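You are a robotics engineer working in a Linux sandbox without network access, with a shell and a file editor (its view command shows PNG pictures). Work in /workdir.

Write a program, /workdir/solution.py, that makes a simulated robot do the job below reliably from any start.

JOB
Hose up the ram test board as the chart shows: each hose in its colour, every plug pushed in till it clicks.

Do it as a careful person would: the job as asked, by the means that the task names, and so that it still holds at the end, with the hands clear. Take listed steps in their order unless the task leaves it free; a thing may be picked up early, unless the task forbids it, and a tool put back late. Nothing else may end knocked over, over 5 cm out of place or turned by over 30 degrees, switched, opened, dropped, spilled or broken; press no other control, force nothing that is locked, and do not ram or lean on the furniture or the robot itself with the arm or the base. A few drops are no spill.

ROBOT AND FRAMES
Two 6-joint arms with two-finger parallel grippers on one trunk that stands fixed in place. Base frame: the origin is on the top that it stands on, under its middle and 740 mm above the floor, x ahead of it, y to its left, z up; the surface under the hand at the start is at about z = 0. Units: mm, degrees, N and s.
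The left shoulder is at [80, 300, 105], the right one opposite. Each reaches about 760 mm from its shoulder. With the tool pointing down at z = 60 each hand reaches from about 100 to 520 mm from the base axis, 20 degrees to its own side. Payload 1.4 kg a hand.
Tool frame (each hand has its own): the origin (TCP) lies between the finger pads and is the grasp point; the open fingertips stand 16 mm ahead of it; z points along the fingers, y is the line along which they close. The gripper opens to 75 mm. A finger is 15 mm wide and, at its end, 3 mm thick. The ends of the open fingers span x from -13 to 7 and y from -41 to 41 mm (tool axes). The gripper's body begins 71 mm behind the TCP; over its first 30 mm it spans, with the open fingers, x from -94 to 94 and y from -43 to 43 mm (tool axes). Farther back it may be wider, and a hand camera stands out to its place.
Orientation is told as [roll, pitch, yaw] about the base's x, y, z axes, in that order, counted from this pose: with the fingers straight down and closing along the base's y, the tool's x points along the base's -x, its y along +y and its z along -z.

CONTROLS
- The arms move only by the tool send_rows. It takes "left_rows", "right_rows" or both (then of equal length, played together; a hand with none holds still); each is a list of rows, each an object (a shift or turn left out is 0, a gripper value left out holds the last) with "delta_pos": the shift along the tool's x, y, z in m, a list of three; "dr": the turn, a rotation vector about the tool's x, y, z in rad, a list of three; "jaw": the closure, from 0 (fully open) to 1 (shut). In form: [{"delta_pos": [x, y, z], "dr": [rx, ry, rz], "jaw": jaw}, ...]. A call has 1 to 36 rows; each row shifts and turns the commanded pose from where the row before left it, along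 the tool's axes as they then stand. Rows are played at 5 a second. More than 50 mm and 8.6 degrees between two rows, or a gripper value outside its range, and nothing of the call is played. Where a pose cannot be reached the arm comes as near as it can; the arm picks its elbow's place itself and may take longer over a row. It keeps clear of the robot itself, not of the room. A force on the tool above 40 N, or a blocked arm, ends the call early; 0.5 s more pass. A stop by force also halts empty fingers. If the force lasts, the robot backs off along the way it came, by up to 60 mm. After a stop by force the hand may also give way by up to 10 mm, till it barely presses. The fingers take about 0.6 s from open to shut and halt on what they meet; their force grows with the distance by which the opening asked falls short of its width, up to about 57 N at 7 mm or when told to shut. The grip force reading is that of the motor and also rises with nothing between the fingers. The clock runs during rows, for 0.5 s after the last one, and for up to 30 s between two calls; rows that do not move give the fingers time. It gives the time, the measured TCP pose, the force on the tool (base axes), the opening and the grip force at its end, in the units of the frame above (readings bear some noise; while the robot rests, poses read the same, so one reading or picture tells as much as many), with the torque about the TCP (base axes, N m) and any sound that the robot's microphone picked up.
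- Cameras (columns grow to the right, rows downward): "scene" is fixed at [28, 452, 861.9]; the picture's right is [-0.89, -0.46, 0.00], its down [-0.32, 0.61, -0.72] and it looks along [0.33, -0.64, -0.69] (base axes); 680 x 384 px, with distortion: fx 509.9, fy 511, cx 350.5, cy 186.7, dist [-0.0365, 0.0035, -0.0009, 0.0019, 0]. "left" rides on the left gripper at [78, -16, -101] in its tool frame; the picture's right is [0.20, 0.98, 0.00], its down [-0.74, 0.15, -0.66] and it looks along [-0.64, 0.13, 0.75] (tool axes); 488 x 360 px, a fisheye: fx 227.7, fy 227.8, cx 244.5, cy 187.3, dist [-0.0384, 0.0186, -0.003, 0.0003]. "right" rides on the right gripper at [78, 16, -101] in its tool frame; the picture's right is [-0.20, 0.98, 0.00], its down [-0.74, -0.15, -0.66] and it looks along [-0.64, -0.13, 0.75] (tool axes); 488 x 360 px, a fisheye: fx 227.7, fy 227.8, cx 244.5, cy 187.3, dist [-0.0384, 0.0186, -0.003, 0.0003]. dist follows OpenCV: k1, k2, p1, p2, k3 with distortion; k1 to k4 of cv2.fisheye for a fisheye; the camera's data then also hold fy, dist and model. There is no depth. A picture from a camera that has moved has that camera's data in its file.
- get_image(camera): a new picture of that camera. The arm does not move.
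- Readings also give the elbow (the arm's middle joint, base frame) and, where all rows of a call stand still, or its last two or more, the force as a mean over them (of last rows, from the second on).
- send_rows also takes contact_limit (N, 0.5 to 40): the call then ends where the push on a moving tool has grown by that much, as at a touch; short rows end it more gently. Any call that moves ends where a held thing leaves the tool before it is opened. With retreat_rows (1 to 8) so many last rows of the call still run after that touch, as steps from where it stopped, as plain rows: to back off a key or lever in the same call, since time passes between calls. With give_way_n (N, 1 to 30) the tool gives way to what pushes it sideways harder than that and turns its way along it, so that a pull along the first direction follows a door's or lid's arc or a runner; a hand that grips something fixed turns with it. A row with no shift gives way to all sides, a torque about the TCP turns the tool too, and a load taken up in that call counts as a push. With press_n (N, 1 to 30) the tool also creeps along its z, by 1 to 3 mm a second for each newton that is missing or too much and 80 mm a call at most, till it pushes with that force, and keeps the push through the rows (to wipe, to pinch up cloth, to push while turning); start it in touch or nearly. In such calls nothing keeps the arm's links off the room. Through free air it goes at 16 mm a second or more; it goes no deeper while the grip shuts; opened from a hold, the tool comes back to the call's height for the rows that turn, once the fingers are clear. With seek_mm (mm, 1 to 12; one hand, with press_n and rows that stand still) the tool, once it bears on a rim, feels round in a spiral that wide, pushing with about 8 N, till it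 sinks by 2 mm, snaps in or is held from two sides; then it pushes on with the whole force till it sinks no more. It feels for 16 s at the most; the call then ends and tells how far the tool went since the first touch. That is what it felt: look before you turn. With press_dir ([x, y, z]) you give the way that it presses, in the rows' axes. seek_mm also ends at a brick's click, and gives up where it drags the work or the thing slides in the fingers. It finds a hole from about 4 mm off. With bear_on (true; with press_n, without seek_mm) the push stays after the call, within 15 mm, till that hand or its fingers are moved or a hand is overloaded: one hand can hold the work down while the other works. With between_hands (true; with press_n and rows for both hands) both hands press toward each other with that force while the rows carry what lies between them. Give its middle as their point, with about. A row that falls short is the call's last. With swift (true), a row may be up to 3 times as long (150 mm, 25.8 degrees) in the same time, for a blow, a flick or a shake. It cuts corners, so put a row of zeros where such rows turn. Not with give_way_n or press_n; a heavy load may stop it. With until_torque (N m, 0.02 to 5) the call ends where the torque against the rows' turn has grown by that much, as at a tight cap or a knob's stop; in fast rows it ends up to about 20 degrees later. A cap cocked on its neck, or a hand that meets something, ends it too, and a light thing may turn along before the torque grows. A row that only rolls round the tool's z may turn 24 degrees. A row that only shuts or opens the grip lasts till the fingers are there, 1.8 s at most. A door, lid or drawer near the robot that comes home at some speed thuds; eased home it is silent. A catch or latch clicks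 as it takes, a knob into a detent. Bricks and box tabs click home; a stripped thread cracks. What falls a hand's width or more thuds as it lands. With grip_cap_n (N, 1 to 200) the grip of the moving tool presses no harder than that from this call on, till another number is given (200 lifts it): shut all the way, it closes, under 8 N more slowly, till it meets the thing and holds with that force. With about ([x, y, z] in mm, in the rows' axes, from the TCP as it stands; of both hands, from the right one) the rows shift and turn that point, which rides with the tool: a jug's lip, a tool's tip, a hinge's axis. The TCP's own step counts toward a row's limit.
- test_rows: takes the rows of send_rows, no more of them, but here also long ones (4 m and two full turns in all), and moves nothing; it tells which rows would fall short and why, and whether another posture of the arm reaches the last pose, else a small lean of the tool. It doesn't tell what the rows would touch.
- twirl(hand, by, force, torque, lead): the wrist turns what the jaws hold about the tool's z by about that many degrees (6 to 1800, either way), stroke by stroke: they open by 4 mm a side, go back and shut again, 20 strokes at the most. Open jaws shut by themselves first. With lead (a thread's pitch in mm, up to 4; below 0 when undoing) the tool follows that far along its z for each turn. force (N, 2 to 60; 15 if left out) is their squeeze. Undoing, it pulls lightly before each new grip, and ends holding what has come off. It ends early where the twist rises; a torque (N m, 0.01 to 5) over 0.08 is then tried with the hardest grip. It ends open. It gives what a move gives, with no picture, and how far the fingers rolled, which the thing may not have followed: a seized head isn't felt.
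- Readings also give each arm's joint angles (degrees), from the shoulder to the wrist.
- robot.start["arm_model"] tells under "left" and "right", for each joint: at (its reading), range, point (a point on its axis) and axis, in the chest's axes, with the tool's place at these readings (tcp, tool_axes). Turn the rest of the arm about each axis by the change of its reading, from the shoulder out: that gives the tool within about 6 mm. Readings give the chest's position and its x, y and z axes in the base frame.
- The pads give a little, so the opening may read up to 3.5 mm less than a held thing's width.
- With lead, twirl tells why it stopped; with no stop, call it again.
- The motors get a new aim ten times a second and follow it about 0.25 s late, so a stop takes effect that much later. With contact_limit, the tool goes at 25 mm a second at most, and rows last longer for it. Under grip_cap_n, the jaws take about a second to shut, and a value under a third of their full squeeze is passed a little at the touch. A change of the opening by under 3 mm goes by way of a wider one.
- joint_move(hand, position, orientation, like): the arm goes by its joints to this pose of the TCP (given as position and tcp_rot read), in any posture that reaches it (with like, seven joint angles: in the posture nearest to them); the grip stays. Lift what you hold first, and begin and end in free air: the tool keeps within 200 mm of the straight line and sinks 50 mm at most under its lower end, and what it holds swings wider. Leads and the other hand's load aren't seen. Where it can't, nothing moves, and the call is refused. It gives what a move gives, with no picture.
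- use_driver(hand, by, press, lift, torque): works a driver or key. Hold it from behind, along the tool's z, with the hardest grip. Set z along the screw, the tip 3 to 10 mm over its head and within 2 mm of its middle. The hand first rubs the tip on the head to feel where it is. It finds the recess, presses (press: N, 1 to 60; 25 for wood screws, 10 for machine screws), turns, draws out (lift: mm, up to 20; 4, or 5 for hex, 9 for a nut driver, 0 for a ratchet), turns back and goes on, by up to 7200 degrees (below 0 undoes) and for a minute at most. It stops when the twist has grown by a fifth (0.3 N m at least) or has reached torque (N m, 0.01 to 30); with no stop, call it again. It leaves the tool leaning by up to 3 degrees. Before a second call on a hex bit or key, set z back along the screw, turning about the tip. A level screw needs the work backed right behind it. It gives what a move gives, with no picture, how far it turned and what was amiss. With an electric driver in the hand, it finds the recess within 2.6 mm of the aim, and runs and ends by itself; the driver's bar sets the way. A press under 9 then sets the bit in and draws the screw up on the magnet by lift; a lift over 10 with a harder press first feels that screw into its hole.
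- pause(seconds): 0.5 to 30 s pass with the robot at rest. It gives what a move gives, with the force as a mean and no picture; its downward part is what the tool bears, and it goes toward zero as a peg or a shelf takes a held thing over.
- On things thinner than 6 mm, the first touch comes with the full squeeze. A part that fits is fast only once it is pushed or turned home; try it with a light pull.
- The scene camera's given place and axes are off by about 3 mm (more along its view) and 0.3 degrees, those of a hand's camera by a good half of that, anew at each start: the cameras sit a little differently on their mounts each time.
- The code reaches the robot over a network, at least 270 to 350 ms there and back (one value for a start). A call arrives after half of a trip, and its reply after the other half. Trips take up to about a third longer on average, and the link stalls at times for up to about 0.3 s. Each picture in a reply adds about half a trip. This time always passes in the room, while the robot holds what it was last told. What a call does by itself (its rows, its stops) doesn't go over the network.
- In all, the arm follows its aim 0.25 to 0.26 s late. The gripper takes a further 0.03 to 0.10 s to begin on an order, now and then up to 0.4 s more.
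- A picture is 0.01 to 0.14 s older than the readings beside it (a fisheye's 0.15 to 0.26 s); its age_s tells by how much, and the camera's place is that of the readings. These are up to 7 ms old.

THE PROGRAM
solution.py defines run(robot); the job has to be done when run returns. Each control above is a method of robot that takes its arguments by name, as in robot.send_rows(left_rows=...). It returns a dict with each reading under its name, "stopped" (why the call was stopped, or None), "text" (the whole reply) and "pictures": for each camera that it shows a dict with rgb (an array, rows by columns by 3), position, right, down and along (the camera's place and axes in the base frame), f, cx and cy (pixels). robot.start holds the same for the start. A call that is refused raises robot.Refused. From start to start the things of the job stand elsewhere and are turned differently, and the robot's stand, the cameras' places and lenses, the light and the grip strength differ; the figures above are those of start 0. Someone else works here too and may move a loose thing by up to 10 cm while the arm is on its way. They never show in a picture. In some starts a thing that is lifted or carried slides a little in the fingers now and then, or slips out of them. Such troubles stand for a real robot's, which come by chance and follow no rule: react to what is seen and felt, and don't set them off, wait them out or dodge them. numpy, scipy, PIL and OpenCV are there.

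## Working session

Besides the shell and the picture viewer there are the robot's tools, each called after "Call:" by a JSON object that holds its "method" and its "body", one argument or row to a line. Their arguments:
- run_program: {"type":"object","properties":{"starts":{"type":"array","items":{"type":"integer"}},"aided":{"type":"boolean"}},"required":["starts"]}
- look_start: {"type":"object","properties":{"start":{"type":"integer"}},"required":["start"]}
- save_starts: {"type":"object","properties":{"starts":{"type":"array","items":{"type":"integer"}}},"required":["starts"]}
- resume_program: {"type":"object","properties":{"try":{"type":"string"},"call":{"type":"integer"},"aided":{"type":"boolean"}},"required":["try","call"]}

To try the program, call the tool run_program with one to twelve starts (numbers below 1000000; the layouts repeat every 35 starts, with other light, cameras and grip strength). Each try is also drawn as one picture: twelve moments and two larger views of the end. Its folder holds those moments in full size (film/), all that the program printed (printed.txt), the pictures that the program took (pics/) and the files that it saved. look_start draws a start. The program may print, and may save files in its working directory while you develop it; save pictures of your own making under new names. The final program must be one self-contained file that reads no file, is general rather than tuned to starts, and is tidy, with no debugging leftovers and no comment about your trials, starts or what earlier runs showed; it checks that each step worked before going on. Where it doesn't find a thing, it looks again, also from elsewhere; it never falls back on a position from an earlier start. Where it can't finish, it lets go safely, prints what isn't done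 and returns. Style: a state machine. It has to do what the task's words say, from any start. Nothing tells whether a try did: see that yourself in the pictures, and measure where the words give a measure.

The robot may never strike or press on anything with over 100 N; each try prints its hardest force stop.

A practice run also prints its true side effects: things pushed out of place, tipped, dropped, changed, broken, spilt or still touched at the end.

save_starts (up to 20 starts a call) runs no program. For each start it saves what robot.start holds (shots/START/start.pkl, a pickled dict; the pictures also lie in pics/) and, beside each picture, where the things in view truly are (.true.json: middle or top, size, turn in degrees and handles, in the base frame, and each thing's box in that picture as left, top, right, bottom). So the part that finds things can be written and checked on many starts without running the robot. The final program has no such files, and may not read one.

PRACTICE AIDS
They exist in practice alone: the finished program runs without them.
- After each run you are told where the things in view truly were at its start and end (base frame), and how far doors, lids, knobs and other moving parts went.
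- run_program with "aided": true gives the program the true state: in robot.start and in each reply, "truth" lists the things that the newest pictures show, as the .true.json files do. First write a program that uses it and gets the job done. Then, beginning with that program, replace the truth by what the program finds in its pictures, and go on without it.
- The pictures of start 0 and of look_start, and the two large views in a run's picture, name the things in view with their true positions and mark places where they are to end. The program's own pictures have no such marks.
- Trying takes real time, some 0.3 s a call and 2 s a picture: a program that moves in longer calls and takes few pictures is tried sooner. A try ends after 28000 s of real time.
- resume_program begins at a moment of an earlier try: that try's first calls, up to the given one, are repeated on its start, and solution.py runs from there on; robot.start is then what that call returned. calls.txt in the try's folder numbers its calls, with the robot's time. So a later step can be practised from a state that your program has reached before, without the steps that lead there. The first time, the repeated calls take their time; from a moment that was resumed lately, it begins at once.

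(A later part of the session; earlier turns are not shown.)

```bash
cd /workdir && cat lib/70_job.py
```

```text
# ---------------------------------------------------------------- the job

# Tries at a port: the plug's pitch, how wide to feel round and for how many rows.
TRIES = [(0, 9, 36), (0, 11, 72), (7, 13, 72), (-7, 13, 72)]
DIRECTIONS = sphere(300)
PATIENCE, TIME_ALLOWED = 50, 3600

# How a hose was seen to hang: its far plug's pose in the held plug's frame, and a cost for taking it at each heading.
Hung = namedtuple('Hung', 'plug costs')


def sharpness(cameras, points):
    """For level things at these points, how many pixels of each camera go to a millimetre at the least."""
    d = cameras[..., None, :3, 3] - points
    return 228 * d[..., 2] / dot(d, d)


class Job:
    """A state machine: each state is a method that returns the next one, or raises a Setback."""

    def __init__(self, robot):
        self.rig = Rig(robot)
        self.arms, self.survey, self.room = self.rig.arms, self.rig.survey, self.rig.room
        self.uncalibrated, self.hoses, self.checked = list(SIDE), list(HOSES), False
        self.seats = self.missing = None
        self.cells = self.unseen = self.chosen = self.hung = None
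        self.leads, self.retakes, self.setbacks = [], 0, 0

    def run(self):
        state, patience = self.decide, PATIENCE
        while patience and state and self.rig.state['t'] < TIME_ALLOWED:
            try:
                state = state()
            except (Setback, self.rig.robot.Refused) as trouble:
                print(f'{state.__name__}: {trouble}')
                state, patience, self.setbacks = self.decide, patience - 1, self.setbacks + 1
                if self.setbacks % 6 == 0:  # new grips may help where new tries do not
                    for arm in self.arms.values():
                        arm.sure = False
        self.finish()

    @property
    def colour(self):
        return self.hoses[0][0]

    def holders(self):
        return [hand for hand, arm in self.arms.items() if arm.grip is not None]

    def decide(self):
        """Chooses the next state from where the two plugs of the hose in work are."""
        held, anchor = self.holders(), self.room.anchor
        self.rig.dangling = held[0] if len(held) == 1 and not anchor else None
        self.rig.drift = self.hung = self.room.reached_for = None
        if self.cells is None:
            return self.find_board
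        if self.uncalibrated:
            return self.calibrate
        if not held and ('pop' in self.rig.sounds or not self.hoses and not self.checked):
            return self.check
        if not self.hoses:
            return None
        if anchor and held and self.holds_well(held[0]):
            return self.plug_second if self.reaches(held[0]) else self.lay_down
        if anchor:
            return self.retake if self.retakes and not held else self.unplug
        if not self.seats:
            return self.plan
        if len(held) < 2:
            return self.hand_over if held else self.search
        return self.plug_first if all(map(self.holds_well, held)) else self.let_go

    # ------------------------------------------------ getting to know the board and the arms

    def find_board(self):
        rig = self.rig
        for hand in SIDE:
            rig.rest(hand)
        for hand, y in (('left', -30), ('right', -200), ('left', -120), ('right', -60), ('right', -290), ('left', 90)):
            rig.rest(OTHER[hand])
            area = level_grid([340, y, PORT_HEIGHT], 120, 140, 20).reshape(-1, 3)
            tools, cameras = rig.viewpoints(hand, [340, y, PORT_HEIGHT], 260, 400)
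            cover = rig.shows(hand, cameras, area) * np.clip(5 * sharpness(cameras, area) - 1.4, 0, 1)
            if rig.view(hand, tools, -20 * cover.mean(1), reach=300).ports:
                self.room.board_found()
                x, y = self.survey.board()[:2, 3]
                self.cells = self.room.resting(level_grid([(x + 230) / 2, y, 0], (x + 370) / 2, 420, 28).reshape(-1, 3))
                self.unseen = self.likely()
                self.uncalibrated = [hand, OTHER[hand]]
                return self.decide
        raise Setback('the board is not in sight')

    def calibrate(self):
        """Looks at the ports from many postures, to learn where an arm truly is."""
        rig, hand, seen, counted = self.rig, self.uncalibrated[0], [], 0
        rig.rest(OTHER[hand])
        while counted < 8 and len(seen) < 14:
            ports = apply(self.survey.board(), PORT_POINTS)
            tools, cameras = rig.viewpoints(hand, ports, 170, 330)
            shown = (rig.shows(hand, cameras, ports) & (sharpness(cameras, ports) > 0.5)).sum(1)
            novelty = np.min([norm(inverse(hand, tools) - q) for q in seen] + [np.full(len(tools), 100)], 0)
            picture = rig.view(hand, tools, -np.minimum(shown, 8) - novelty / 15, 60 if counted < 2 else 16, shake=0.7)
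            seen.append(picture.q)
            counted += picture.ports > 0
            self.arms[hand].doubt = [25, 15, 8, 4, 0][min(counted, 4)]
        if counted < 4:
            raise Setback(f'the {hand} camera does not find the ports')
        self.uncalibrated.remove(hand)
        return self.decide

    def plan(self):
        """Settles which hose is next and how it goes in; a colour that was not found waits for its next turn."""
        colours = {self.colour} if self.holders() else {hose[0] for hose in self.hoses}
        self.hoses, self.seats = make_plan(self.rig, self.hoses, colours - {self.missing} or colours)
        return self.decide

    def seat(self, hand):
        """The seat that this hand's plug is meant for."""
        return self.seats[bool(self.room.anchor) or hand != self.seats[0].hand]

    def reaches(self, hand):
        return self.seat(hand).hand == hand

    def suiting(self, hand):
        """For each slant of grip, by how much it is worse than the best."""
        costs = self.seat(hand).costs.min(0) if self.reaches(hand) else SLANT_COSTS
        return costs - costs.min()

    def seatings(self, hand):
        """For each heading, the steps by which this hand would bring its plug home, and their cost."""
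        port, grips = self.seat(hand).port, self.arms[hand].grip[None]
        far_port, = {seat.port for seat in self.seats} - {port}
        costs = seat_costs(self.rig, hand, port, grips) + leading_costs(self.room, port, far_port, port == self.seats[1].port)
        return seat_steps(self.room, port, grips)[:, 0], costs[:, 0]

    def holds_well(self, hand):
        arm = self.arms[hand]
        return (arm.sure and 48 < slant_of(arm.grip) < 70
                and (not self.reaches(hand) or self.seatings(hand)[1].min() < self.seat(hand).costs.min() + 4))

    # ------------------------------------------------ finding and picking up a plug

    def likely(self):
        """How likely a loose plug that can be taken is in each cell of the table."""
        x, y, _ = apply(inv(self.survey.board()), self.cells).T
        clear = reduce(np.minimum, [norm((self.cells - FOOT[hand])[:, :2]) - 70 for hand in SIDE],
                       self.room.to_chart(self.cells) - 20) > 0
        return clear * np.where(np.abs(y) > 150, 1, 0.25) * np.interp(self.cells[:, 0], [0, 100, 380, 600], [0.3, 1, 1, 0.3])

    def look_around(self):
        """Takes the picture that shows most of what is unseen, and notes the plugs in it."""
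        rig, options = self.rig, []
        for hand in SIDE:
            tools, cameras = rig.viewpoints(hand, self.cells[self.unseen > 0.3 * self.unseen.max()], 220, 380)
            cover = rig.shows(hand, cameras, self.cells) & (sharpness(cameras, self.cells) > 0.52)
            cost = 4 * self.arms[hand].resting - cover @ self.unseen / 4
            options.append((rig.choose({hand: tools}, cost, limit=0.5, extra=8.0)[1], hand, tools, cost))
        _, hand, tools, cost = min(options, key=lambda option: option[0])
        rig.rest(OTHER[hand])
        picture = rig.view(hand, tools, cost)
        seen = (sharpness(picture.T, self.cells) > 0.48) & ~hidden(picture, self.cells, self.room)
        self.unseen *= np.where(seen, 0.1, 0.93)
        self.note(picture)

    def note(self, picture):
        """Adds the plugs that a picture shows to the leads."""
        middle = self.cells.mean(0)
        points = self.room.resting(level_grid(middle, *(self.cells.max(0) - middle)[:2] + 30, 2.5).reshape(-1, 3))
        points = points[sharpness(picture.T, points) > 0.35]
        points = points[(self.room.to_chart(points) > 20) & (self.room.hard(points + 10 * UP) > 9)]
        on_table = self.room.hard(points * [1, 1, 0] + 17.5 * UP) > 12
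        searches = [(colour, on_table, 0.55, 0) for colour in sorted({hose[0] for hose in self.hoses})]
        if self.setbacks:  # the hose may have fallen on the board, many of whose parts look like a black plug
            searches.append((self.colour, ~on_table, 0.76 if self.colour == 'black' else 0.58, 3))
        for colour, area, least, cost in searches:
            for score, plug in find_plugs([picture], colour, points[area], toward(np.arange(0, 360, 15)), 6, level=True):
                if score > least and not hidden(picture, along(plug, np.array([[10], [30], [55]])), self.room).any():
                    self.leads.append((colour, plug, cost + 12 * max(0.85 - score, 0) + 6 * clutter(picture, plug)))

    def forget(self, plug):
        self.leads = [lead for lead in self.leads if norm(along(lead[1], BITE) - along(plug, BITE)) > 18]

    def belongs(self, plug):
        """Whether a plug can be the free one of the hose in work."""
        sleeve = along(plug, SLEEVE_MIDDLE)
        if any(norm(sleeve - along(self.room.seated(port), SLEEVE_MIDDLE)) < 20 for link in self.room.links for port in link):
            return False
        return not self.rig.dangling or self.room.hard(sleeve) > 12 and norm(sleeve - self.held()[:3, 3]) > 75

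    def grasp(self, hand, plug):
        """The best approach to a lying plug, and its cost."""
        others = np.r_[70:125:8, -120:-55:8]
        costs = np.r_[np.minimum(self.suiting(hand), 14), 12 + np.abs(np.abs(others) - 90) / 20]
        headings, slants, cost = (a.flatten() for a in np.broadcast_arrays(HEADINGS[:, None], np.r_[SLANTS, others], costs))
        steps = approaches(plug, headings, slants, *((9.5, 18.0) if plug[2, 2] < 0.35 else (7.0, 0.0)))
        cost += 8 * np.abs(steps[:, 2, 2, 1]) + 20 * np.maximum(steps[:, 2, 2, 2] + 0.3, 0)
        sunk = max((self.room.resting(along(plug, BITE)) - along(plug, BITE))[2], 0)
        raised = shifted(steps, np.outer([0, 0, 3], UP) + sunk * UP)
        best, cost = self.rig.choose({hand: raised}, cost, limit=0.8, opening=30.0, alone=True)
        return None if best is None else steps[best], cost

    def search(self):
        """Looks over the table till a plug of the wanted colour shows that a hand can take."""
        options = [(cost + self.grasp(hand, plug)[1], hand, plug) for colour, plug, cost in self.leads
                   if colour == self.colour for hand in SIDE]
        cost, *self.chosen = min(options, key=lambda option: option[0], default=[np.inf])
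        left_to_see = self.unseen.sum() / self.likely().sum()
        if cost < np.interp(left_to_see, [0.1, 0.15, 0.6], [99, 9, 4.5]):
            return self.pick
        if left_to_see < 0.1:
            self.leads, self.unseen, self.missing, self.seats = [], self.likely(), self.colour, None
            raise Setback(f'no {self.colour} plug is to be seen within reach')
        self.look_around()
        return self.search

    def inspect(self, hand, guess, radius):
        """The pose of a plug within that radius of the guess, from the first two views that agree on it, and those views."""
        rig, pictures, centre = self.rig, [], along(guess, SLEEVE_MIDDLE)
        mine, other = self.arms[hand].shape(), self.arms[OTHER[hand]].shape()
        balls = np.vstack([other.centres, mine.centres[-2:]]), np.r_[other.radii, mine.radii[-2:]]
        good, fair, weight = (0.7, 0.58, 12) if self.colour == 'black' else (0.6, 0.5, 5)
        steps = np.arange(-radius, radius + 1, 2.6 + radius / 100)
        points = centre + np.stack(np.meshgrid(steps, steps, steps[np.abs(steps) < 90]), -1).reshape(-1, 3)
        points = points[(points[:, 2] > 0) & (norm(points - centre) < radius)]
        wanted = np.vstack([along(guess, np.array([[-15], [85]] * 5)), centre + 0.55 * radius * sphere(14)])
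        hose, found = along(guess, np.array([[110], [140]])), []
        for _ in range(4):
            tools, cameras = rig.viewpoints(hand, centre, 160, 185 + 0.6 * radius, 8000)
            eyes = cameras[:, :3, 3]
            d = unit(eyes - centre)
            backdrop = centre - d * (centre[2] / np.maximum(d[:, 2:], 0.2))
            cost = 12 * np.maximum(np.abs(d @ guess[:3, 2]) - 0.5, 0) + 12 * np.maximum(0.45 - d[:, 2], 0)
            cost += weight * np.clip(1 - self.room.leeway(backdrop, eyes, balls) / (10 + 0.5 * radius), 0, 1)
            cost += 8 * (self.room.leeway(centre + 0 * eyes, eyes, balls, 12) < 1)
            cost += 1.2 * (~rig.shows(hand, cameras, wanted)).sum(1)
            cost += 2.0 * (guess[2, 2] > 0.35) * (~rig.shows(hand, cameras, hose, fingers=True)).sum(1)
            cost += sum(25 * np.maximum(d @ unit(p.T[:3, 3] - centre) - 0.72, 0) for p in pictures) / max(len(pictures), 1)
            picture = rig.view(hand, tools, cost, shake=0.7)
            for pair in ([p, picture] for p in pictures if unit(p.T[:3, 3] - centre) @ unit(picture.T[:3, 3] - centre) < 0.94):
                found += [(score - norm(along(plug, SLEEVE_MIDDLE) - centre) / radius / 5, score, plug, pair) for score, plug
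                          in find_plugs(pair, self.colour, points, DIRECTIONS[DIRECTIONS @ guess[:3, 2] > 0.65], 3)
                          if score > fair and self.belongs(plug)]
            pictures.append(picture)
            _, score, *best = max(found, key=lambda item: item[0], default=(0, 0))
            if score > good:
                break
        if not found:
            raise Setback(f'the {self.colour} plug is not where it was expected')
        return best

    def take(self, hand, plug, pictures, steps, opening):
        """Goes over a plug, makes sure that it is still there, and shuts the fingers on it."""
        rig, arm = self.rig, self.arms[hand]
        rig.travel({hand: inverse(hand, steps[0])}, shake=0.7, opening=45.0)
        near, sleeve = rig.look(hand), along(plug, SLEEVE_MIDDLE)
        exact = refine([*pictures, near, near], self.colour, plug)
        if abs(exact[2, 2]) < 0.2 and abs((self.room.resting(sleeve) - sleeve)[2]) < 7:
            flat = plug_pose(self.room.resting(along(exact, SLEEVE_MIDDLE)), unit(exact[:3, 2] * [1, 1, 0]))
            exact = refine([near], self.colour, flat, level=True)
        if score_of([near], self.colour, exact) < 0.5:
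            raise Setback(f'the {self.colour} plug has moved')
        R = turn(np.degrees(np.cross(plug[:3, 2], exact[:3, 2])))
        hover, close, there = pose(R, along(exact, BITE) - R @ along(plug, BITE)) @ steps
< truncated lines 265-312 >
...and: inverse(hand, tools[best])})

    # ------------------------------------------------ getting both plugs into the hands

    def held(self):
        """The pose of the plug that the hose hangs from."""
        return self.arms[self.rig.dangling].plug()

    def twist_cost(self, holder, plugs, headings):
        if not (self.holds_well(holder) and all(map(self.reaches, SIDE))):
            return 0.0
        seats = self.seat(holder), self.seat(OTHER[holder])
        near, far = (self.survey.port(seat.port) for seat in seats)
        finals = [HEADINGS[seat.costs.min(1).argmin()] for seat in seats]
        return (twist(plugs, headings, finals, heading(far - near)) / 130) ** 2

    def meeting(self, holder, grip, tilt, count=40000):
        """Joint angles for the holder and for the other hand, which is at the hanging plug with this grip."""
        rig, other = self.rig, OTHER[holder]
        tools, plugs = self.high_poses(holder, 2 * count)
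        tips = hanging(plugs, rig.drift)[0]
        high = np.flatnonzero((tips[:, 2] > 40) & (tips[:, 2] < 170))
        if not len(high):
            raise Setback('the hose does not hang as it should')
        some, turns = RANDOM.choice(high, count), RANDOM.choice(len(HEADINGS), count)
        tools, plugs, tips = tools[some], plugs[some], tips[some]
        if self.hung:
            others, cost = holding(plugs @ self.hung.plug, HEADINGS[turns], grip), self.hung.costs[turns]
        else:
            tilts = spread([-tilt, -tilt, 0], [tilt, tilt, 0], count)
            others = holding(pose(Rot.from_rotvec(tilts, degrees=True).as_matrix(), tips), HEADINGS[turns], grip)
            cost = norm(tilts) / 15 + 0.8 * np.cos(np.radians(HEADINGS[turns] - heading(leaning(plugs))))
        detour = rig.detour(holder, tools)
        cost = (cost + self.twist_cost(holder, plugs, heading(others[:, :3, 2])) + detour + 2 * (detour > 0.01)
                + 3 * (self.room.hard(tips * [1, 1, 0] + 60 * UP) < 55) + np.maximum(140 - self.room.soft(tips), 0) / 30
                + np.maximum(22 - slack(inverse(other, others)), 0) / 4 + ((norm(tips - FOOT[other]) - 300) / 120) ** 2
                + np.maximum(15 - slack(inverse(holder, tools)), 0) / 4 + np.maximum(140 - tools[:, 0, 3], 0) / 30
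                + self.setbacks * spread(0, 0.3, count))
        best, _ = rig.choose({holder: np.stack([tools, tools], 1), other: np.stack([backed(others, HOVER), others], 1)},
                             cost, limit=0.8, extra=12.0, opening=45.0, reaching=True)
        if best is None:
            raise Setback('there is no place where the hands can meet')
        return {holder: inverse(holder, tools[best]), other: inverse(other, others[best])}

    def approach(self, hand, plug, costs, opening):
        """The best approach to a plug that hangs or stands, given a cost for each heading and slant, and its cost."""
        steps = approaches(plug, HEADINGS[:, None], SLANTS, 7.0).reshape(-1, 3, 4, 4)
        costs = (costs + self.suiting(hand)).ravel() + self.rig.detour(hand, steps[:, 0]) / 2
        if self.rig.dangling:
            costs += self.twist_cost(self.rig.dangling, self.held(), heading(steps[:, 2, :3, 2]))
        best, cost = self.rig.choose({hand: steps}, costs, limit=0.85, opening=opening, reaching=True)
        return None if best is None else steps[best], cost

    def hand_over(self):
        """One hand lets the hose hang, and the other one takes its far plug. If that hangs badly, it is shown anew."""
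        rig, holder, known = self.rig, self.rig.dangling, self.hung
        taker = OTHER[holder]
        slant = self.suiting(taker).argmin()
        goal = self.meeting(holder, grip_at(SLANTS[slant]), 0)[holder]
        if np.abs(goal - self.arms[holder].goal()).max() > 0.1:
            rig.rest(taker)
            rig.travel({holder: goal})
            rig.pause(7)
        held = self.held()
        usual = hanging(held)[0]
        plug, pictures = self.inspect(taker, *((held @ known.plug, 50) if known else (pose(np.eye(3), usual), 150)))
        costs = bulge(taker, plug, trace(pictures, self.colour, plug))
        rig.drift = (plug[:3, 3] - usual) @ about(2, heading(leaning(held)))
        self.hung = Hung(inv(held) @ plug, costs[:, slant])
        steps, cost = self.approach(taker, plug, costs, 45.0)
        if cost > 7 and not known:
            return self.hand_over
        if cost > 14:
            raise Setback('the hanging plug cannot be reached')
        self.take(taker, plug, pictures, steps, 40.0)
        return self.decide

    def let_go(self):
        """A hand whose grip does not suit its port lets its plug hang from the other hand."""
        hand = min(SIDE, key=self.holds_well)
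        arm = self.arms[hand]
        self.rig.travel(self.meeting(OTHER[hand], arm.grip, 45))
        self.seats = None
        arm.jaws(45)
        arm.move(backed(arm.tool(), HOVER), pace=0.5)
        return self.decide

    # ------------------------------------------------ plugging in

    def clicks(self, arm, plug, radius, rows):
        """One try at the port under the tip of this plug's pose; tells whether the plug clicked home."""
        aim = shifted(plug, arm.settle(shifted(plug, 7 * UP) @ inv(arm.grip)))
        before = len(self.rig.sounds)
        try:
            arm.feel(aim, radius, rows)
            aim = shifted(aim, (arm.plug() - plug)[:3, 3] * [1, 1, 0])
            for force, tilt in PUSHES:
                if 'snap' not in self.rig.sounds[before:]:
                    arm.push(aim, force, tilt)
        except Setback:
            if 'snap' not in self.rig.sounds[before:] and (arm.grip is None or not arm.sure):
                raise
        return 'snap' in self.rig.sounds[before:]

    def push_in(self, hand, home):
        """Brings the plug down into its port till it clicks, lets go and draws the hand back."""
        arm, port = self.arms[hand], self.seat(hand).port
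        arm.move(shifted(home, 30 * UP), pace=0.6, shake=0.5)
        self.rig.look(hand)
        plug = pose(about(2, heading(home[:3, 2])), self.survey.port(port))
        for pitch, radius, rows in TRIES:
            if self.clicks(arm, plug @ pose(about(1, pitch), BITE * (UP - about(1, pitch) @ UP)), radius, rows):
                break
            arm.move(shifted(arm.tool(), (PIN_LENGTH + 10) * UP), pace=0.3)
        else:
            arm.sure, arm.barred = False, np.vstack([arm.barred, inverse(hand, home)])
            arm.move(shifted(home, HIGH_OVER_PORT * UP), pace=0.6)
            raise Setback(f'the plug does not go into {port}')
        if self.room.anchor:
            self.room.links.append(self.hoses.pop(0)[1:])
            self.seats, self.missing, self.checked, self.retakes, self.setbacks = None, None, False, 0, 0
        self.room.anchor = None if self.room.anchor else port
        arm.jaws(26)
        arm.move(backed(arm.tool(), HOVER), pace=0.5)

    def stations(self, hand, grip, steps, costs, count=40000):
        """The best of these steps at a port, and joint angles at which the other hand holds the hose off this one."""
        waiter, tip = self.arms[OTHER[hand]], (steps[0, 2] @ grip)[:3, 3]
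        waits = pose(facing(spread(-150, 150, count), spread(0, 85, count), spread(-90, 90, count)),
                     tip + spread([-220, -220, 80], [220, 220, 340], count))
        waits = waits[slack(inverse(waiter.hand, waits)) > 8]
        plugs, turns = waits @ waiter.grip, RANDOM.choice(np.flatnonzero(costs < costs.min() + 1.5), len(waits))
        cost = (costs[turns] + 10 * tension(steps[turns, ::2] @ grip, plugs[:, None]).max(1) ** 2 - plugs[:, 2, 2]
                - dot(unit(plugs[:, :3, 3] - tip), toward(HEADINGS[turns])) + self.rig.detour(waiter.hand, waits))
        best, _ = self.rig.choose({hand: steps[turns, :3], waiter.hand: np.stack([waits] * 3, 1)}, cost, limit=0.9)
        if best is None:
            raise Setback('there is no place for both hands over the board')
        return steps[turns[best]], inverse(waiter.hand, waits[best])

    def plug_first(self):
        """Both hands carry the hose over the board, and one of them plugs in."""
        hand = self.seats[0].hand
        (high, _, home, _), wait = self.stations(hand, self.arms[hand].grip, *self.seatings(hand))
        self.rig.travel({hand: inverse(hand, high), OTHER[hand]: wait})
        self.push_in(hand, home)
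        return self.decide

    def plug_second(self):
        hand, = self.holders()
        self.rig.rest(OTHER[hand])
        steps, costs = self.seatings(hand)
        high, _, home, _ = steps[np.argmin(costs + self.setbacks * spread(0, 0.3, len(costs)))]
        self.rig.travel({hand: inverse(hand, high)})
        self.push_in(hand, home)
        return self.decide

    # ------------------------------------------------ when one plug is in, and the other one cannot follow at once

    def lay_down(self, count=3000):
        """Stands the free plug on the table, where the hand that reaches its port can take it."""
        rig, (hand,), spots = self.rig, self.holders(), []
        arm, anchor = self.arms[hand], self.room.seated(self.room.anchor)
        rig.rest(OTHER[hand])
        for bearing, (span, lean) in product(np.arange(0, 360, 12), ((165, 20), (215, 35))):
            plug = pose(about(2, bearing) @ about(1, lean), anchor[:3, 3] * [1, 1, 0] - span * toward(bearing) + 3 * UP)
            hose = spanned(plug, anchor)
            if self.room.hard(plug[:3, 3] + 40 * UP) > 35 and self.room.soft(hose[:9]).min() > 0:
                tilts = Rot.from_rotvec(spread([-25, -30, 0], [25, 30, 0], count), degrees=True)
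                tools = holding(plug @ pose(tilts.as_matrix(), np.zeros(3)), spread(-180, 180, count), arm.grip)
                best, cost = rig.choose({hand: np.stack([shifted(tools, 70 * UP), shifted(tools, 4 * UP)], 1)},
                                        np.degrees(tilts.magnitude()) / 12, limit=0.85)
                if best is not None:
                    steps = approaches(plug, HEADINGS, SLANTS[2], 7.0)
                    cost += rig.choose({OTHER[hand]: steps}, bulge(OTHER[hand], plug, hose)[:, 2], alone=True)[1]
                    spots.append((cost, tools[best], plug))
        cost, tool, plug = min(spots, key=lambda spot: spot[0], default=(np.inf, None, None))
        if cost == np.inf:
            raise Setback('there is no place to put the plug down')
        rig.travel({hand: inverse(hand, shifted(tool, 70 * UP))})
        arm.move(tool, pace=0.4)
        self.chosen, self.retakes = (OTHER[hand], plug), 3
        arm.jaws(40)
        arm.move(backed(tool, HOVER), pace=0.4)
        return self.decide

    def take_standing(self, hand, guess, radius):
        """Takes a plug that stands on the table or in a port; returns the pose that has it drawn up along its axis."""
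        plug, pictures = self.inspect(hand, guess, radius)
        steps, _ = self.approach(hand, plug, bulge(hand, plug, trace(pictures, self.colour, plug)), 32.0)
        if steps is None:
            raise Setback('the plug cannot be reached')
        self.take(hand, plug, pictures, steps, 32.0)
        return shifted(steps[-1], HIGH_OVER_PORT * plug[:3, 2])

    def retake(self):
        hand, guess = self.chosen
        self.retakes -= 1
        self.rig.rest(OTHER[hand])
        self.arms[hand].move(self.take_standing(hand, guess, 70), pace=0.4)
        return self.decide

    def unplug(self):
        """Draws the plug that is in out again, so that the hose can be begun anew."""
        rig, room, grips = self.rig, self.room, grip_at(SLANTS[2:3])
        port = room.reached_for = room.anchor
        self.hoses, self.seats = make_plan(rig, self.hoses, {self.colour})
        costs = {hand: seat_costs(rig, hand, port, grips)[:, 0] for hand in SIDE if hand not in self.holders()}
        hand = min(costs, key=lambda hand: costs[hand].min())
        rig.rest(hand if self.holders() else OTHER[hand])
        if self.holders():
            rig.travel({OTHER[hand]: self.stations(hand, grips[0], seat_steps(room, port, grips)[:, 0], costs[hand])[1]})
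        high = self.take_standing(hand, pose(np.eye(3), room.seated(port)[:3, 3]), 20)
        room.anchor, self.retakes, before = None, 0, rig.sounds
        self.arms[hand].move(high, pace=0.2)
        rig.sounds = before
        if self.holders() == [hand]:
            self.hoist(hand, high[:3, 3])
        return self.decide

    # ------------------------------------------------ the end

    def check(self):
        """Looks at the board from several sides; a hose that has left one of its ports bare is to be done again."""
        rig, room, bare = self.rig, self.room, set()
        ports, seen, eyes = apply(self.survey.board(), PORT_POINTS), np.zeros(len(PORTS)), []
        for hand in sorted([*SIDE] * 2, key=lambda hand: (self.arms[hand].resting, hand)):
            rig.rest(OTHER[hand])
            tools, cameras = rig.viewpoints(hand, ports, 200, 340)
            cost = sum(np.maximum(2 - norm(cameras[:, :3, 3] - eye) / 75, 0) for eye in eyes)
            cost -= (rig.shows(hand, cameras, ports) & (sharpness(cameras, ports) > 0.55)) @ (~room.free / (1 + seen))
            picture = rig.view(hand, tools, cost)
            shown = (sharpness(picture.T, ports) > 0.5) & ~hidden(picture, ports + 40 * UP, room)
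            bare |= {name for name, port, good in zip(PORTS, ports, shown) if good and is_bare(picture, port)}
            seen, eyes = seen + shown, eyes + [picture.T[:3, 3]]
        rig.sounds, self.checked = '', True
        undone = [hose for hose in HOSES if hose[1:] in room.links and bare & set(hose[1:])]
        if room.anchor in bare:
            room.anchor = None
        if undone and not room.anchor:
            room.links.remove(undone[0][1:])
            room.anchor = min(set(undone[0][1:]) - bare, default=None)
            self.hoses, self.seats, self.unseen = undone[:1] + self.hoses, None, self.likely()
            raise Setback(f'the {self.colour} hose has come out')
        return self.decide

    def finish(self):
        """Lowers and lets go of whatever is still held, takes both hands away from the work and tells what is left."""
        rig = self.rig
        for hand in self.holders():
            arm = self.arms[hand]
            lower = shifted(arm.tool(), -np.outer(np.arange(0, 300, 10), UP))
            clear = rig.crowding({hand: inverse(hand, lower)}, alone=True) < 0.8
            with suppress(Setback, rig.robot.Refused):
                arm.move(lower[max(np.argmin(np.r_[clear, False]) - 1, 0)], pace=0.5)
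            with suppress(Setback, rig.robot.Refused):
                arm.jaws(45)
        rig.dangling = None
        for hand in [*SIDE] * 3:
            with suppress(Setback, rig.robot.Refused):
                rig.rest(hand)
        for colour, *ports in self.hoses:
            print(f'Not done: the {colour} hose from {ports[0]} to {ports[1]}')
```

```bash
cd /workdir && cat lib/40_rig.py
```

```text
# ---------------------------------------------------------------- moving the arms

SHAKE = np.outer([1, -1, 0.7, -0.7, 0.45, -0.45, 0.2, 0], [0.7, 0.8, 0.8, 1.0, 1.0, 1.2])
REST = np.array([-35.0, -30.0, 125.0, 45.0, 90.0, 0.0])
LEVERS = np.array([1, 1, 0.8, 0.6, 0.5, 0.4])
SOFTNESS = np.array([0.8, 0.78, 0.85, 5.9, 6.6, 6.5])  # degrees for each N m
HOSE_GRIP, PLUG_GRIP, MORE_THAN_PLUG = 2.0, 10.0, 17.8


class Setback(Exception):
    """A step could not be planned, or did not do what it should."""


def effort(hand, a, b):
    """How many rows at full speed it takes from the joint angles a to b, if these are near each other."""
    length, angle = gap(forward(hand, a), forward(hand, b))
    return np.maximum(np.maximum(length / 42, angle / 7.5), np.abs(b - a).max(-1) / 11)


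def timed(knots, pace=1.0, ramp=2):
    """Each hand's joint angles, row by row, along its knots; the speed rises and falls smoothly over ramp rows."""
    knots = {hand: np.concatenate([np.linspace(a, b, 8, endpoint=False) for a, b in zip(k, k[1:])] + [k[-1:]])
             for hand, k in knots.items()}
    ends = np.cumsum(np.r_[0, np.max([effort(hand, k[:-1], k[1:]) for hand, k in knots.items()], 0) + 1e-6])
    count = int(np.ceil(max(ends[-1] + ramp, min(ends[-1] / pace + ramp, 36), 2 * ramp)))
    t = np.arange(count) + 0.5
    s = np.cumsum(np.sin(np.pi / 2 * np.minimum(np.minimum(t, count - t) / ramp, 1)) ** 2)
    return {hand: np.array([np.interp(s / s[-1], ends / ends[-1], joint) for joint in k.T]).T for hand, k in knots.items()}


def bending(hand, q, grip):
    """By how many degrees each joint has to be told to go on for the held plug to press down with one newton."""
    heights = (forward(hand, q[..., None, :] + 0.01 * np.eye(7, 6)) @ grip[..., None, :, :])[..., 2, 3]
    return 18 / np.pi * (heights[..., 6:] - heights[..., :6]) * SOFTNESS


def distance(a, b):
    """A measure of the way between two sets of joint angles."""
    return norm((a - b) * LEVERS)


def cheapest_way(costs, toll):
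    """The nodes from the first to the second; each edge's toll is added to its cost only once a best way takes it."""
    paid = set()
    while True:
        before, way = dijkstra(costs, indices=1, return_predecessors=True)[1], [0]
        while way[-1] != 1:
            way.append(before[way[-1]])
        fresh = [edge for edge in zip(way, way[1:]) if edge not in paid]
        if not fresh:
            return way
        for i, j in fresh:
            costs[i, j] = costs[j, i] = costs[i, j] + toll(i, j)
            paid |= {(i, j), (j, i)}


class Arm:
    """One arm, addressed in true joint angles and poses: the survey's errors are taken off each command."""

    def __init__(self, rig, hand):
        self.rig, self.hand = rig, hand
        self.aim = self.joints()
        self.doubt = 25.0
        self.grip, self.sure = None, True
        self.resting = self.adrift = False
        self.barred = np.full((1, 6), 999.0)

    def reading(self, name):
        return self.rig.state[f'{self.hand}_{name}']

    def joints(self):
        return np.delete(self.reading('joint angles'), 2)

    def true(self, q):
        return q + self.rig.survey.error(self.hand, q)

    def goal(self):
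        """The true joint angles that the arm is told to hold."""
        return self.true(self.aim)

    def tool(self):
        return forward(self.hand, self.true(self.joints()))

    def plug(self):
        return self.tool() @ self.grip

    def shape(self):
        return arm_shape(self.hand, self.true(self.joints()), self.reading('opening'))

    def rows(self, path):
        """The rows that lead through these true joint angles, and the commanded angles after each."""
        aims = path - self.rig.survey.error(self.hand, path - self.rig.survey.error(self.hand, path))
        poses = forward(self.hand, np.vstack([self.aim, aims]))
        return [{'delta_pos': (D[:3, 3] / 1000).tolist(), 'dr': np.radians(rotvec(D[:3, :3])).tolist()}
                for D in inv(poses[:-1]) @ poses[1:]], aims

    def move(self, *poses, pace=1.0, ramp=2, shake=0.0, **options):
        """A straight move through the poses; a dying shake at its end works the joints through their friction."""
        poses = [forward(self.hand, self.goal()), *poses]
        knots = inverse(self.hand, np.array([poses[0]] + [between(a, b, t) for a, b in zip(poses, poses[1:])
                                                          for t in (1 / 3, 2 / 3, 1)]))
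        if slack(knots[1:]).min() < min(-1, slack(knots[0]) - 1):
            raise Setback('a pose is out of reach')
        path = timed({self.hand: knots}, pace, ramp)[self.hand]
        self.rig.play({self.hand: np.vstack([path, path[-1] + shake * SHAKE]) if shake else path}, **options)

    def settle(self, tool, **options):
        """Goes to a pose as exactly as the joints allow; returns by how much the command has to lie off it."""
        bias = np.zeros(3)
        for attempt in range(3):
            self.move(shifted(tool, bias), pace=0.5, shake=0.7 if attempt else 1.0, **options)
            miss = tool[:3, 3] - self.tool()[:3, 3]
            if norm(miss) < 1.3 or attempt == 2:
                break
            bias += 0.7 * miss
        return bias

    def jaws(self, opening):
        """Opens the fingers so wide, or shuts them; returns the opening that they come to."""
        if opening:
            self.grip = None
        self.rig.play({self.hand: np.tile(self.goal(), (3, 1))}, opening=opening)
        return self.reading('opening')

    def sync(self):
        """After a stop the commanded pose is known only roughly: a move by the joints, on the spot, sets it anew."""
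        if self.adrift:
            self.adrift, aim = False, self.joints()
            with suppress(self.rig.robot.Refused):
                self.rig.take(self.rig.robot.joint_move(hand=self.hand, position=self.reading('position'),
                                                        orientation=self.reading('tcp_rot'), like=self.reading('joint angles')))
                self.aim = aim

    def bear(self, plug, offsets, tilts, forces):
        """Leads the held plug through these offsets and tilts about its tip, pressing it down with these forces."""
        plugs = pose(Rot.from_rotvec(tilts, degrees=True).as_matrix() @ plug[:3, :3], plug[:3, 3] + offsets)
        path = inverse(self.hand, plugs @ inv(self.grip))
        self.rig.play({self.hand: path + np.outer(forces, bending(self.hand, path[0], self.grip))})

    def feel(self, plug, radius, rows):
        """Sets the plug down lightly and rubs its tip round in a dying spiral, so that it drops into a hole nearby."""
        k = np.arange(rows)
        offsets = toward(60.0 * k) * np.interp(k, [5, 8, rows - 1], [0, radius, 0])[:, None]
        self.bear(plug, offsets + np.outer(np.interp(k, [0, 4], [5, -2]), UP), 0 * offsets, np.interp(k, [2, 5], [0, 2]))

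    def push(self, plug, force, tilt):
        """Pushes the plug down and eases off again, rocking it meanwhile so that it does not jam."""
        ramp, rocking = int(force / 3) + 1, int(5 * tilt)
        k = np.arange(2 * ramp + rocking)
        tilts = toward(60.0 * k) * np.interp(k, [1, ramp + 0.7 * rocking, ramp + rocking + 2], [0, tilt, 0])[:, None]
        self.bear(plug, -6 * UP, tilts, np.interp(k, [-1, ramp - 1, ramp + rocking - 1, k[-1]], [2, force, force, 0]))


class Rig:
    """The robot's two arms and their cameras, with the means to plan their moves."""

    def __init__(self, robot):
        self.robot, self.state = robot, robot.start
        FOOT.update(DRAWN_FOOT)
        self.arms = {hand: Arm(self, hand) for hand in SIDE}
        self.survey = Survey({hand: inv(forward(hand, arm.joints())) @ Picture(robot.start['pictures'][hand]).T
                              for hand, arm in self.arms.items()})
        self.room = Room(self.survey)
        self.woods = {hand: [] for hand in SIDE}
        self.dangling = self.drift = None
        self.sounds = ''

    def take(self, reply):
        self.state = {**self.state, **reply}
        self.sounds += str(reply.get('heard') or '')
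        return reply

    def check_grips(self):
        for hand, arm in self.arms.items():
            if arm.grip is not None and arm.reading('opening') < HOSE_GRIP:
                arm.grip = None
                raise Setback(f'the plug has slipped from the {hand} hand')
            if arm.grip is not None and arm.reading('opening') < PLUG_GRIP and arm.sure:
                arm.grip, arm.sure = backed(arm.grip, 25), False
                raise Setback(f'the plug has slid through the {hand} hand')

    def play(self, paths, opening=None, **options):
        """Plays paths of true joint angles together."""
        for hand in paths:
            self.arms[hand].sync()
        plans = {hand: self.arms[hand].rows(path) for hand, path in paths.items()}
        if opening is not None:
            for rows, _ in plans.values():
                rows[0]['jaw'] = float(1 - opening / OPENING)
        for i in range(0, min(map(len, paths.values())), 36):
            reply = self.take(self.robot.send_rows(
                **{f'{hand}_rows': rows[i:i + 36] for hand, (rows, _) in plans.items()}, **options))
            barred = [hand for hand in paths if any(key.startswith(f'{hand} hand out of reach') for key in reply)]
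            for hand, (_, aims) in plans.items():
                self.arms[hand].aim, self.arms[hand].resting = aims[i:i + 36][-1], False
            for hand in SIDE if reply['stopped'] else barred:
                arm = self.arms[hand]
                arm.aim, arm.adrift = arm.joints(), True
                if hand in barred:
                    arm.barred = np.vstack([arm.barred, arm.goal()])
            self.check_grips()
            if reply['stopped'] or barred:
                raise Setback('a move was cut short')

    def pause(self, seconds):
        self.take(self.robot.pause(seconds=seconds))
        self.check_grips()

    def look(self, hand, reach=12):
        """A new picture from a hand, with the best estimate of its true pose."""
        picture = Picture(self.take(self.robot.get_image(camera=hand))['pictures'][hand])
        read = shifted(picture.T @ inv(self.survey.mounts[hand]), FOOT[hand] - DRAWN_FOOT[hand])
        picture.hand, picture.q = hand, inverse(hand, read)
        picture.ports = self.survey.learn(hand, picture.q, picture, self.room.free, reach)
        self.woods[hand] += [wood for wood in [wood_colour(picture.rgb)] if wood is not None]
        picture.shares = shares(picture.rgb * (WOOD / np.median(self.woods[hand] or [WOOD], 0)))
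        picture.arms = [arm.shape()[:2] for arm in self.arms.values()]
        return picture

    def arm_crowding(self, hand, q, shape, other, extra):
        arm, centres, radii = self.arms[hand], shape.centres[..., :-2, :], shape.radii[:-2]
        room = shape.room[:-2] + extra + arm.doubt
        tight = [1 - (self.room.hard(centres) - radii) / room, 0.9 - distance(q[..., None, :], arm.barred) / 25]
        if other:
            tight.append(1 - (ball_distance(centres, other.centres, other.radii) - radii - 22) / (room + 10))
        depth = np.maximum(30 + extra - self.room.soft(centres) + radii, 0)
        tight.append((0.84 + extra / 40) * (1 - np.exp(-depth / 35)))
        return reduce(np.maximum, [t.max(-1) for t in tight], cramp(hand, q, shape, extra))

    def hose_crowding(self, moving, shapes, reaching):
        holders = [hand for hand, arm in self.arms.items() if arm.grip is not None]
        ends = [shapes[hand].tool @ self.arms[hand].grip for hand in holders]
        carried, tight, hose, distances = any(hand in moving for hand in holders), 0.0, None, []
        if holders and self.room.anchor:
            ends.append(self.room.seated(self.room.anchor))
        if len(ends) == 2:
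            tight, hose = carried * tension(*ends), spanned(*ends)
        elif holders:
            tight = carried * np.minimum((ends[0][..., 2, 0] + 0.2) / 0.45, 0.95)  # or the hose falls over the hand
            hose = hanging(ends[0], self.drift)[1] if self.dangling else None
        if self.dangling in moving:
            palm = shapes[self.dangling].centres[..., FINGERS:, :], shapes[self.dangling].radii[FINGERS:]
            distances += [self.room.hard(hose), self.room.soft(hose), ball_distance(hose, *palm) + 20]
        if hose is not None and not reaching:
            distances += [ball_distance(hose, *shapes[hand][:2]) for hand in SIDE if hand not in holders]
        return reduce(np.maximum, [np.minimum(0.8 - d.min(-1) / 50, 0.98) for d in distances], tight)

    def crowding(self, joints, extra=0.0, opening=None, reaching=False, alone=False):
        """How tight these stacks of joint angles are, by hand: 0 is roomy, and at 1 something touches.

        A hand that is reaching may touch the hose in work; one that is alone minds neither that nor the other arm."""
        shapes = {hand: arm_shape(hand, joints.get(hand, arm.goal()),
                                  opening if opening and hand in joints and arm.grip is None else arm.reading('opening'))
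                  for hand, arm in self.arms.items()}
        tight = [self.arm_crowding(hand, q, shapes[hand], None if alone else shapes[OTHER[hand]], extra)
                 for hand, q in joints.items()]
        return reduce(np.maximum, tight, 0.0 if alone else self.hose_crowding(joints, shapes, reaching))

    def choose(self, poses, cost, limit=0.7, **options):
        """The index of the cheapest candidate with room. Poses go by hand, candidate and the steps of a candidate."""
        joints = {hand: inverse(hand, T if T.ndim == 4 else T[:, None]) for hand, T in poses.items()}
        order = np.flatnonzero(np.min([slack(q).min(1) for q in joints.values()], 0) > 10 - 8 * limit)
        order, best, lowest = order[np.argsort(cost[order])], None, np.inf
        for i in range(0, len(order), 60):
            part = order[i:i + 60]
            if cost[part[0]] >= lowest:
                break
            tight = self.crowding({hand: q[part] for hand, q in joints.items()}, **options).max(1)
            total = np.where(tight < limit, cost[part] + 10 * tight ** 2, np.inf)
            if total.min() < lowest:
                best, lowest = part[total.argmin()], total.min()
        return best, lowest

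    def roadmap(self, hands, ends, boldness, count=300):
        """Joint angles for these hands: ways out of both ends, and random ones beside and above the line between them."""
        def tools(nodes, change):
            return np.stack([inverse(hand, change(forward(hand, nodes[:, i]))) for i, hand in enumerate(hands)], 1)

        escapes = np.concatenate([tools(ends, lambda T: shifted(backed(T, back), rise * UP))
                                  for rise, back in ((50, 0), (110, 0), (170, 0), (0, 70), (70, 70), (150, 70))])
        line = ends[0] + spread(-0.1, 1.1, count)[:, None, None] * (ends[1] - ends[0])
        noise = RANDOM.normal([0, -8, -5, 0, 0, 0], [15, 15, 20, 25, 20, 20], line.shape) * spread(0.2, 1.3, count)[:, None, None]
        lifts = boldness * RANDOM.normal([0, 0, 60], [45, 45, 55], (count, 3))
        nodes = np.concatenate([line + boldness * noise, tools(line, lambda T: shifted(T, lifts)) + noise / 4])
        return escapes, RANDOM.permutation(nodes)

    def route(self, goals):
        """Waypoints from the present joint angles to the goals: the best way through a lazily checked random roadmap."""
        def tight(nodes, extra=15.0):
            return self.crowding({hand: nodes[:, i] for i, hand in enumerate(goals)}, extra)

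        def line(a, b):
            return np.linspace(a, b, int(norm(distance(a, b)) / 2) + 3)

        way = ends = np.array([[self.arms[hand].goal() for hand in goals], list(goals.values())])
        at_ends = tight(ends, 0).max()
        for boldness in (1.0, 1.8):
            escapes, nodes = self.roadmap(goals, ends, boldness)
            nodes = np.concatenate([ends, way[1:-1], escapes[tight(escapes, 0) < 1],
                                    nodes[np.argsort(np.maximum(tight(nodes), 0.4), kind='stable')[:38]]])
            way = nodes[cheapest_way(norm(distance(nodes[:, None], nodes)) + 25,
                                     lambda i, j: 500 * (tight(line(nodes[i], nodes[j])) ** 6).sum())]
            worst = max(tight(line(a, b), 0).max() for a, b in zip(way, way[1:]))
            if worst < max(0.6, at_ends + 0.1):
                break
        if worst > max(1, at_ends + 0.2):
            raise Setback('there is no free way for the arm')
        return [dict(zip(goals, node)) for node in way]

    def travel(self, goals, shake=0.0, opening=None):
        """Takes the arms to true joint angles, round whatever is in the way, and gently if they hold a hose."""
        way = self.route(goals)
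        loaded = any(self.arms[hand].grip is not None for hand in goals)
        legs = [timed({hand: np.array([a[hand], b[hand]]) for hand in goals}, *((0.7, 9) if loaded else (1.0, 2)))
                for a, b in zip(way, way[1:])]
        if shake:
            legs.append({hand: q + shake * SHAKE for hand, q in goals.items()})
        while legs:
            paths = legs.pop(0)
            while legs and sum(max(map(len, p.values())) for p in (paths, legs[0])) <= 36:
                paths = {hand: np.vstack([paths[hand], more]) for hand, more in legs.pop(0).items()}
            self.play(paths, opening)

    def rest(self, hand):
        """Folds an arm out of the other one's way."""
        if not self.arms[hand].resting:
            joints = REST + spread(-1, 1, 3000).reshape(-1, 6) * [50, 35, 35, 35, 0, 0]
            best, _ = self.choose({hand: forward(hand, joints)}, norm(joints - REST) / 25, limit=1.0, extra=15.0)
            if best is None:
                raise Setback('there is no place to rest')
            self.travel({hand: joints[best]})
            self.arms[hand].resting = True

    def viewpoints(self, hand, targets, near, far, count=4000):
        """Random tool poses within reach that show one of the targets, and their cameras' poses."""
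        R = facing(spread(-150, 150, count), spread(-30, 75, count), spread(-40, 40, count))
        sight = (R @ unit(spread([-0.45, -0.35, 1], [-0.1, 0.35, 1], count))[..., None])[..., 0]
        eyes = RANDOM.choice(np.atleast_2d(targets), count) - sight * spread(near, far, count)[:, None]
        tools = pose(R, eyes - R @ self.survey.mount(hand)[:3, 3])
        tools = tools[slack(inverse(hand, tools)) > 8]
        return tools, tools @ self.survey.mount(hand)

    def shows(self, hand, cameras, points, fingers=False):
        """Which of the points lie in each camera's picture, clear of its hand or else at least of its palm."""
        d = unit(apply(inv(cameras), points))
        x, _, z = np.moveaxis(d @ self.survey.mount(hand)[:3, :3].T, -1, 0)
        return (d[..., 2] > 0.56) & (d[..., 1] > -0.95 * d[..., 2]) & (-x < (1.4 if fingers else 0.6) * z)

    def detour(self, hand, tools):
        """A cost for the way from here to each of these poses."""
        return distance(inverse(hand, tools), self.arms[hand].goal()) / 100

    def view(self, hand, tools, cost, reach=12, shake=0.0):
        """A picture from the best of these tool poses."""
        loose = np.clip(2 - gravity_torques(hand, inverse(hand, tools))[:, 0], 0, 2)  # a shoulder without load has play
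        best, _ = self.choose({hand: tools}, cost + self.detour(hand, tools) + 2 * loose, limit=0.5, extra=8.0)
        if best is None:
            raise Setback('there is no place to look from')
        self.travel({hand: inverse(hand, tools[best])}, shake)
        return self.look(hand, reach)
```

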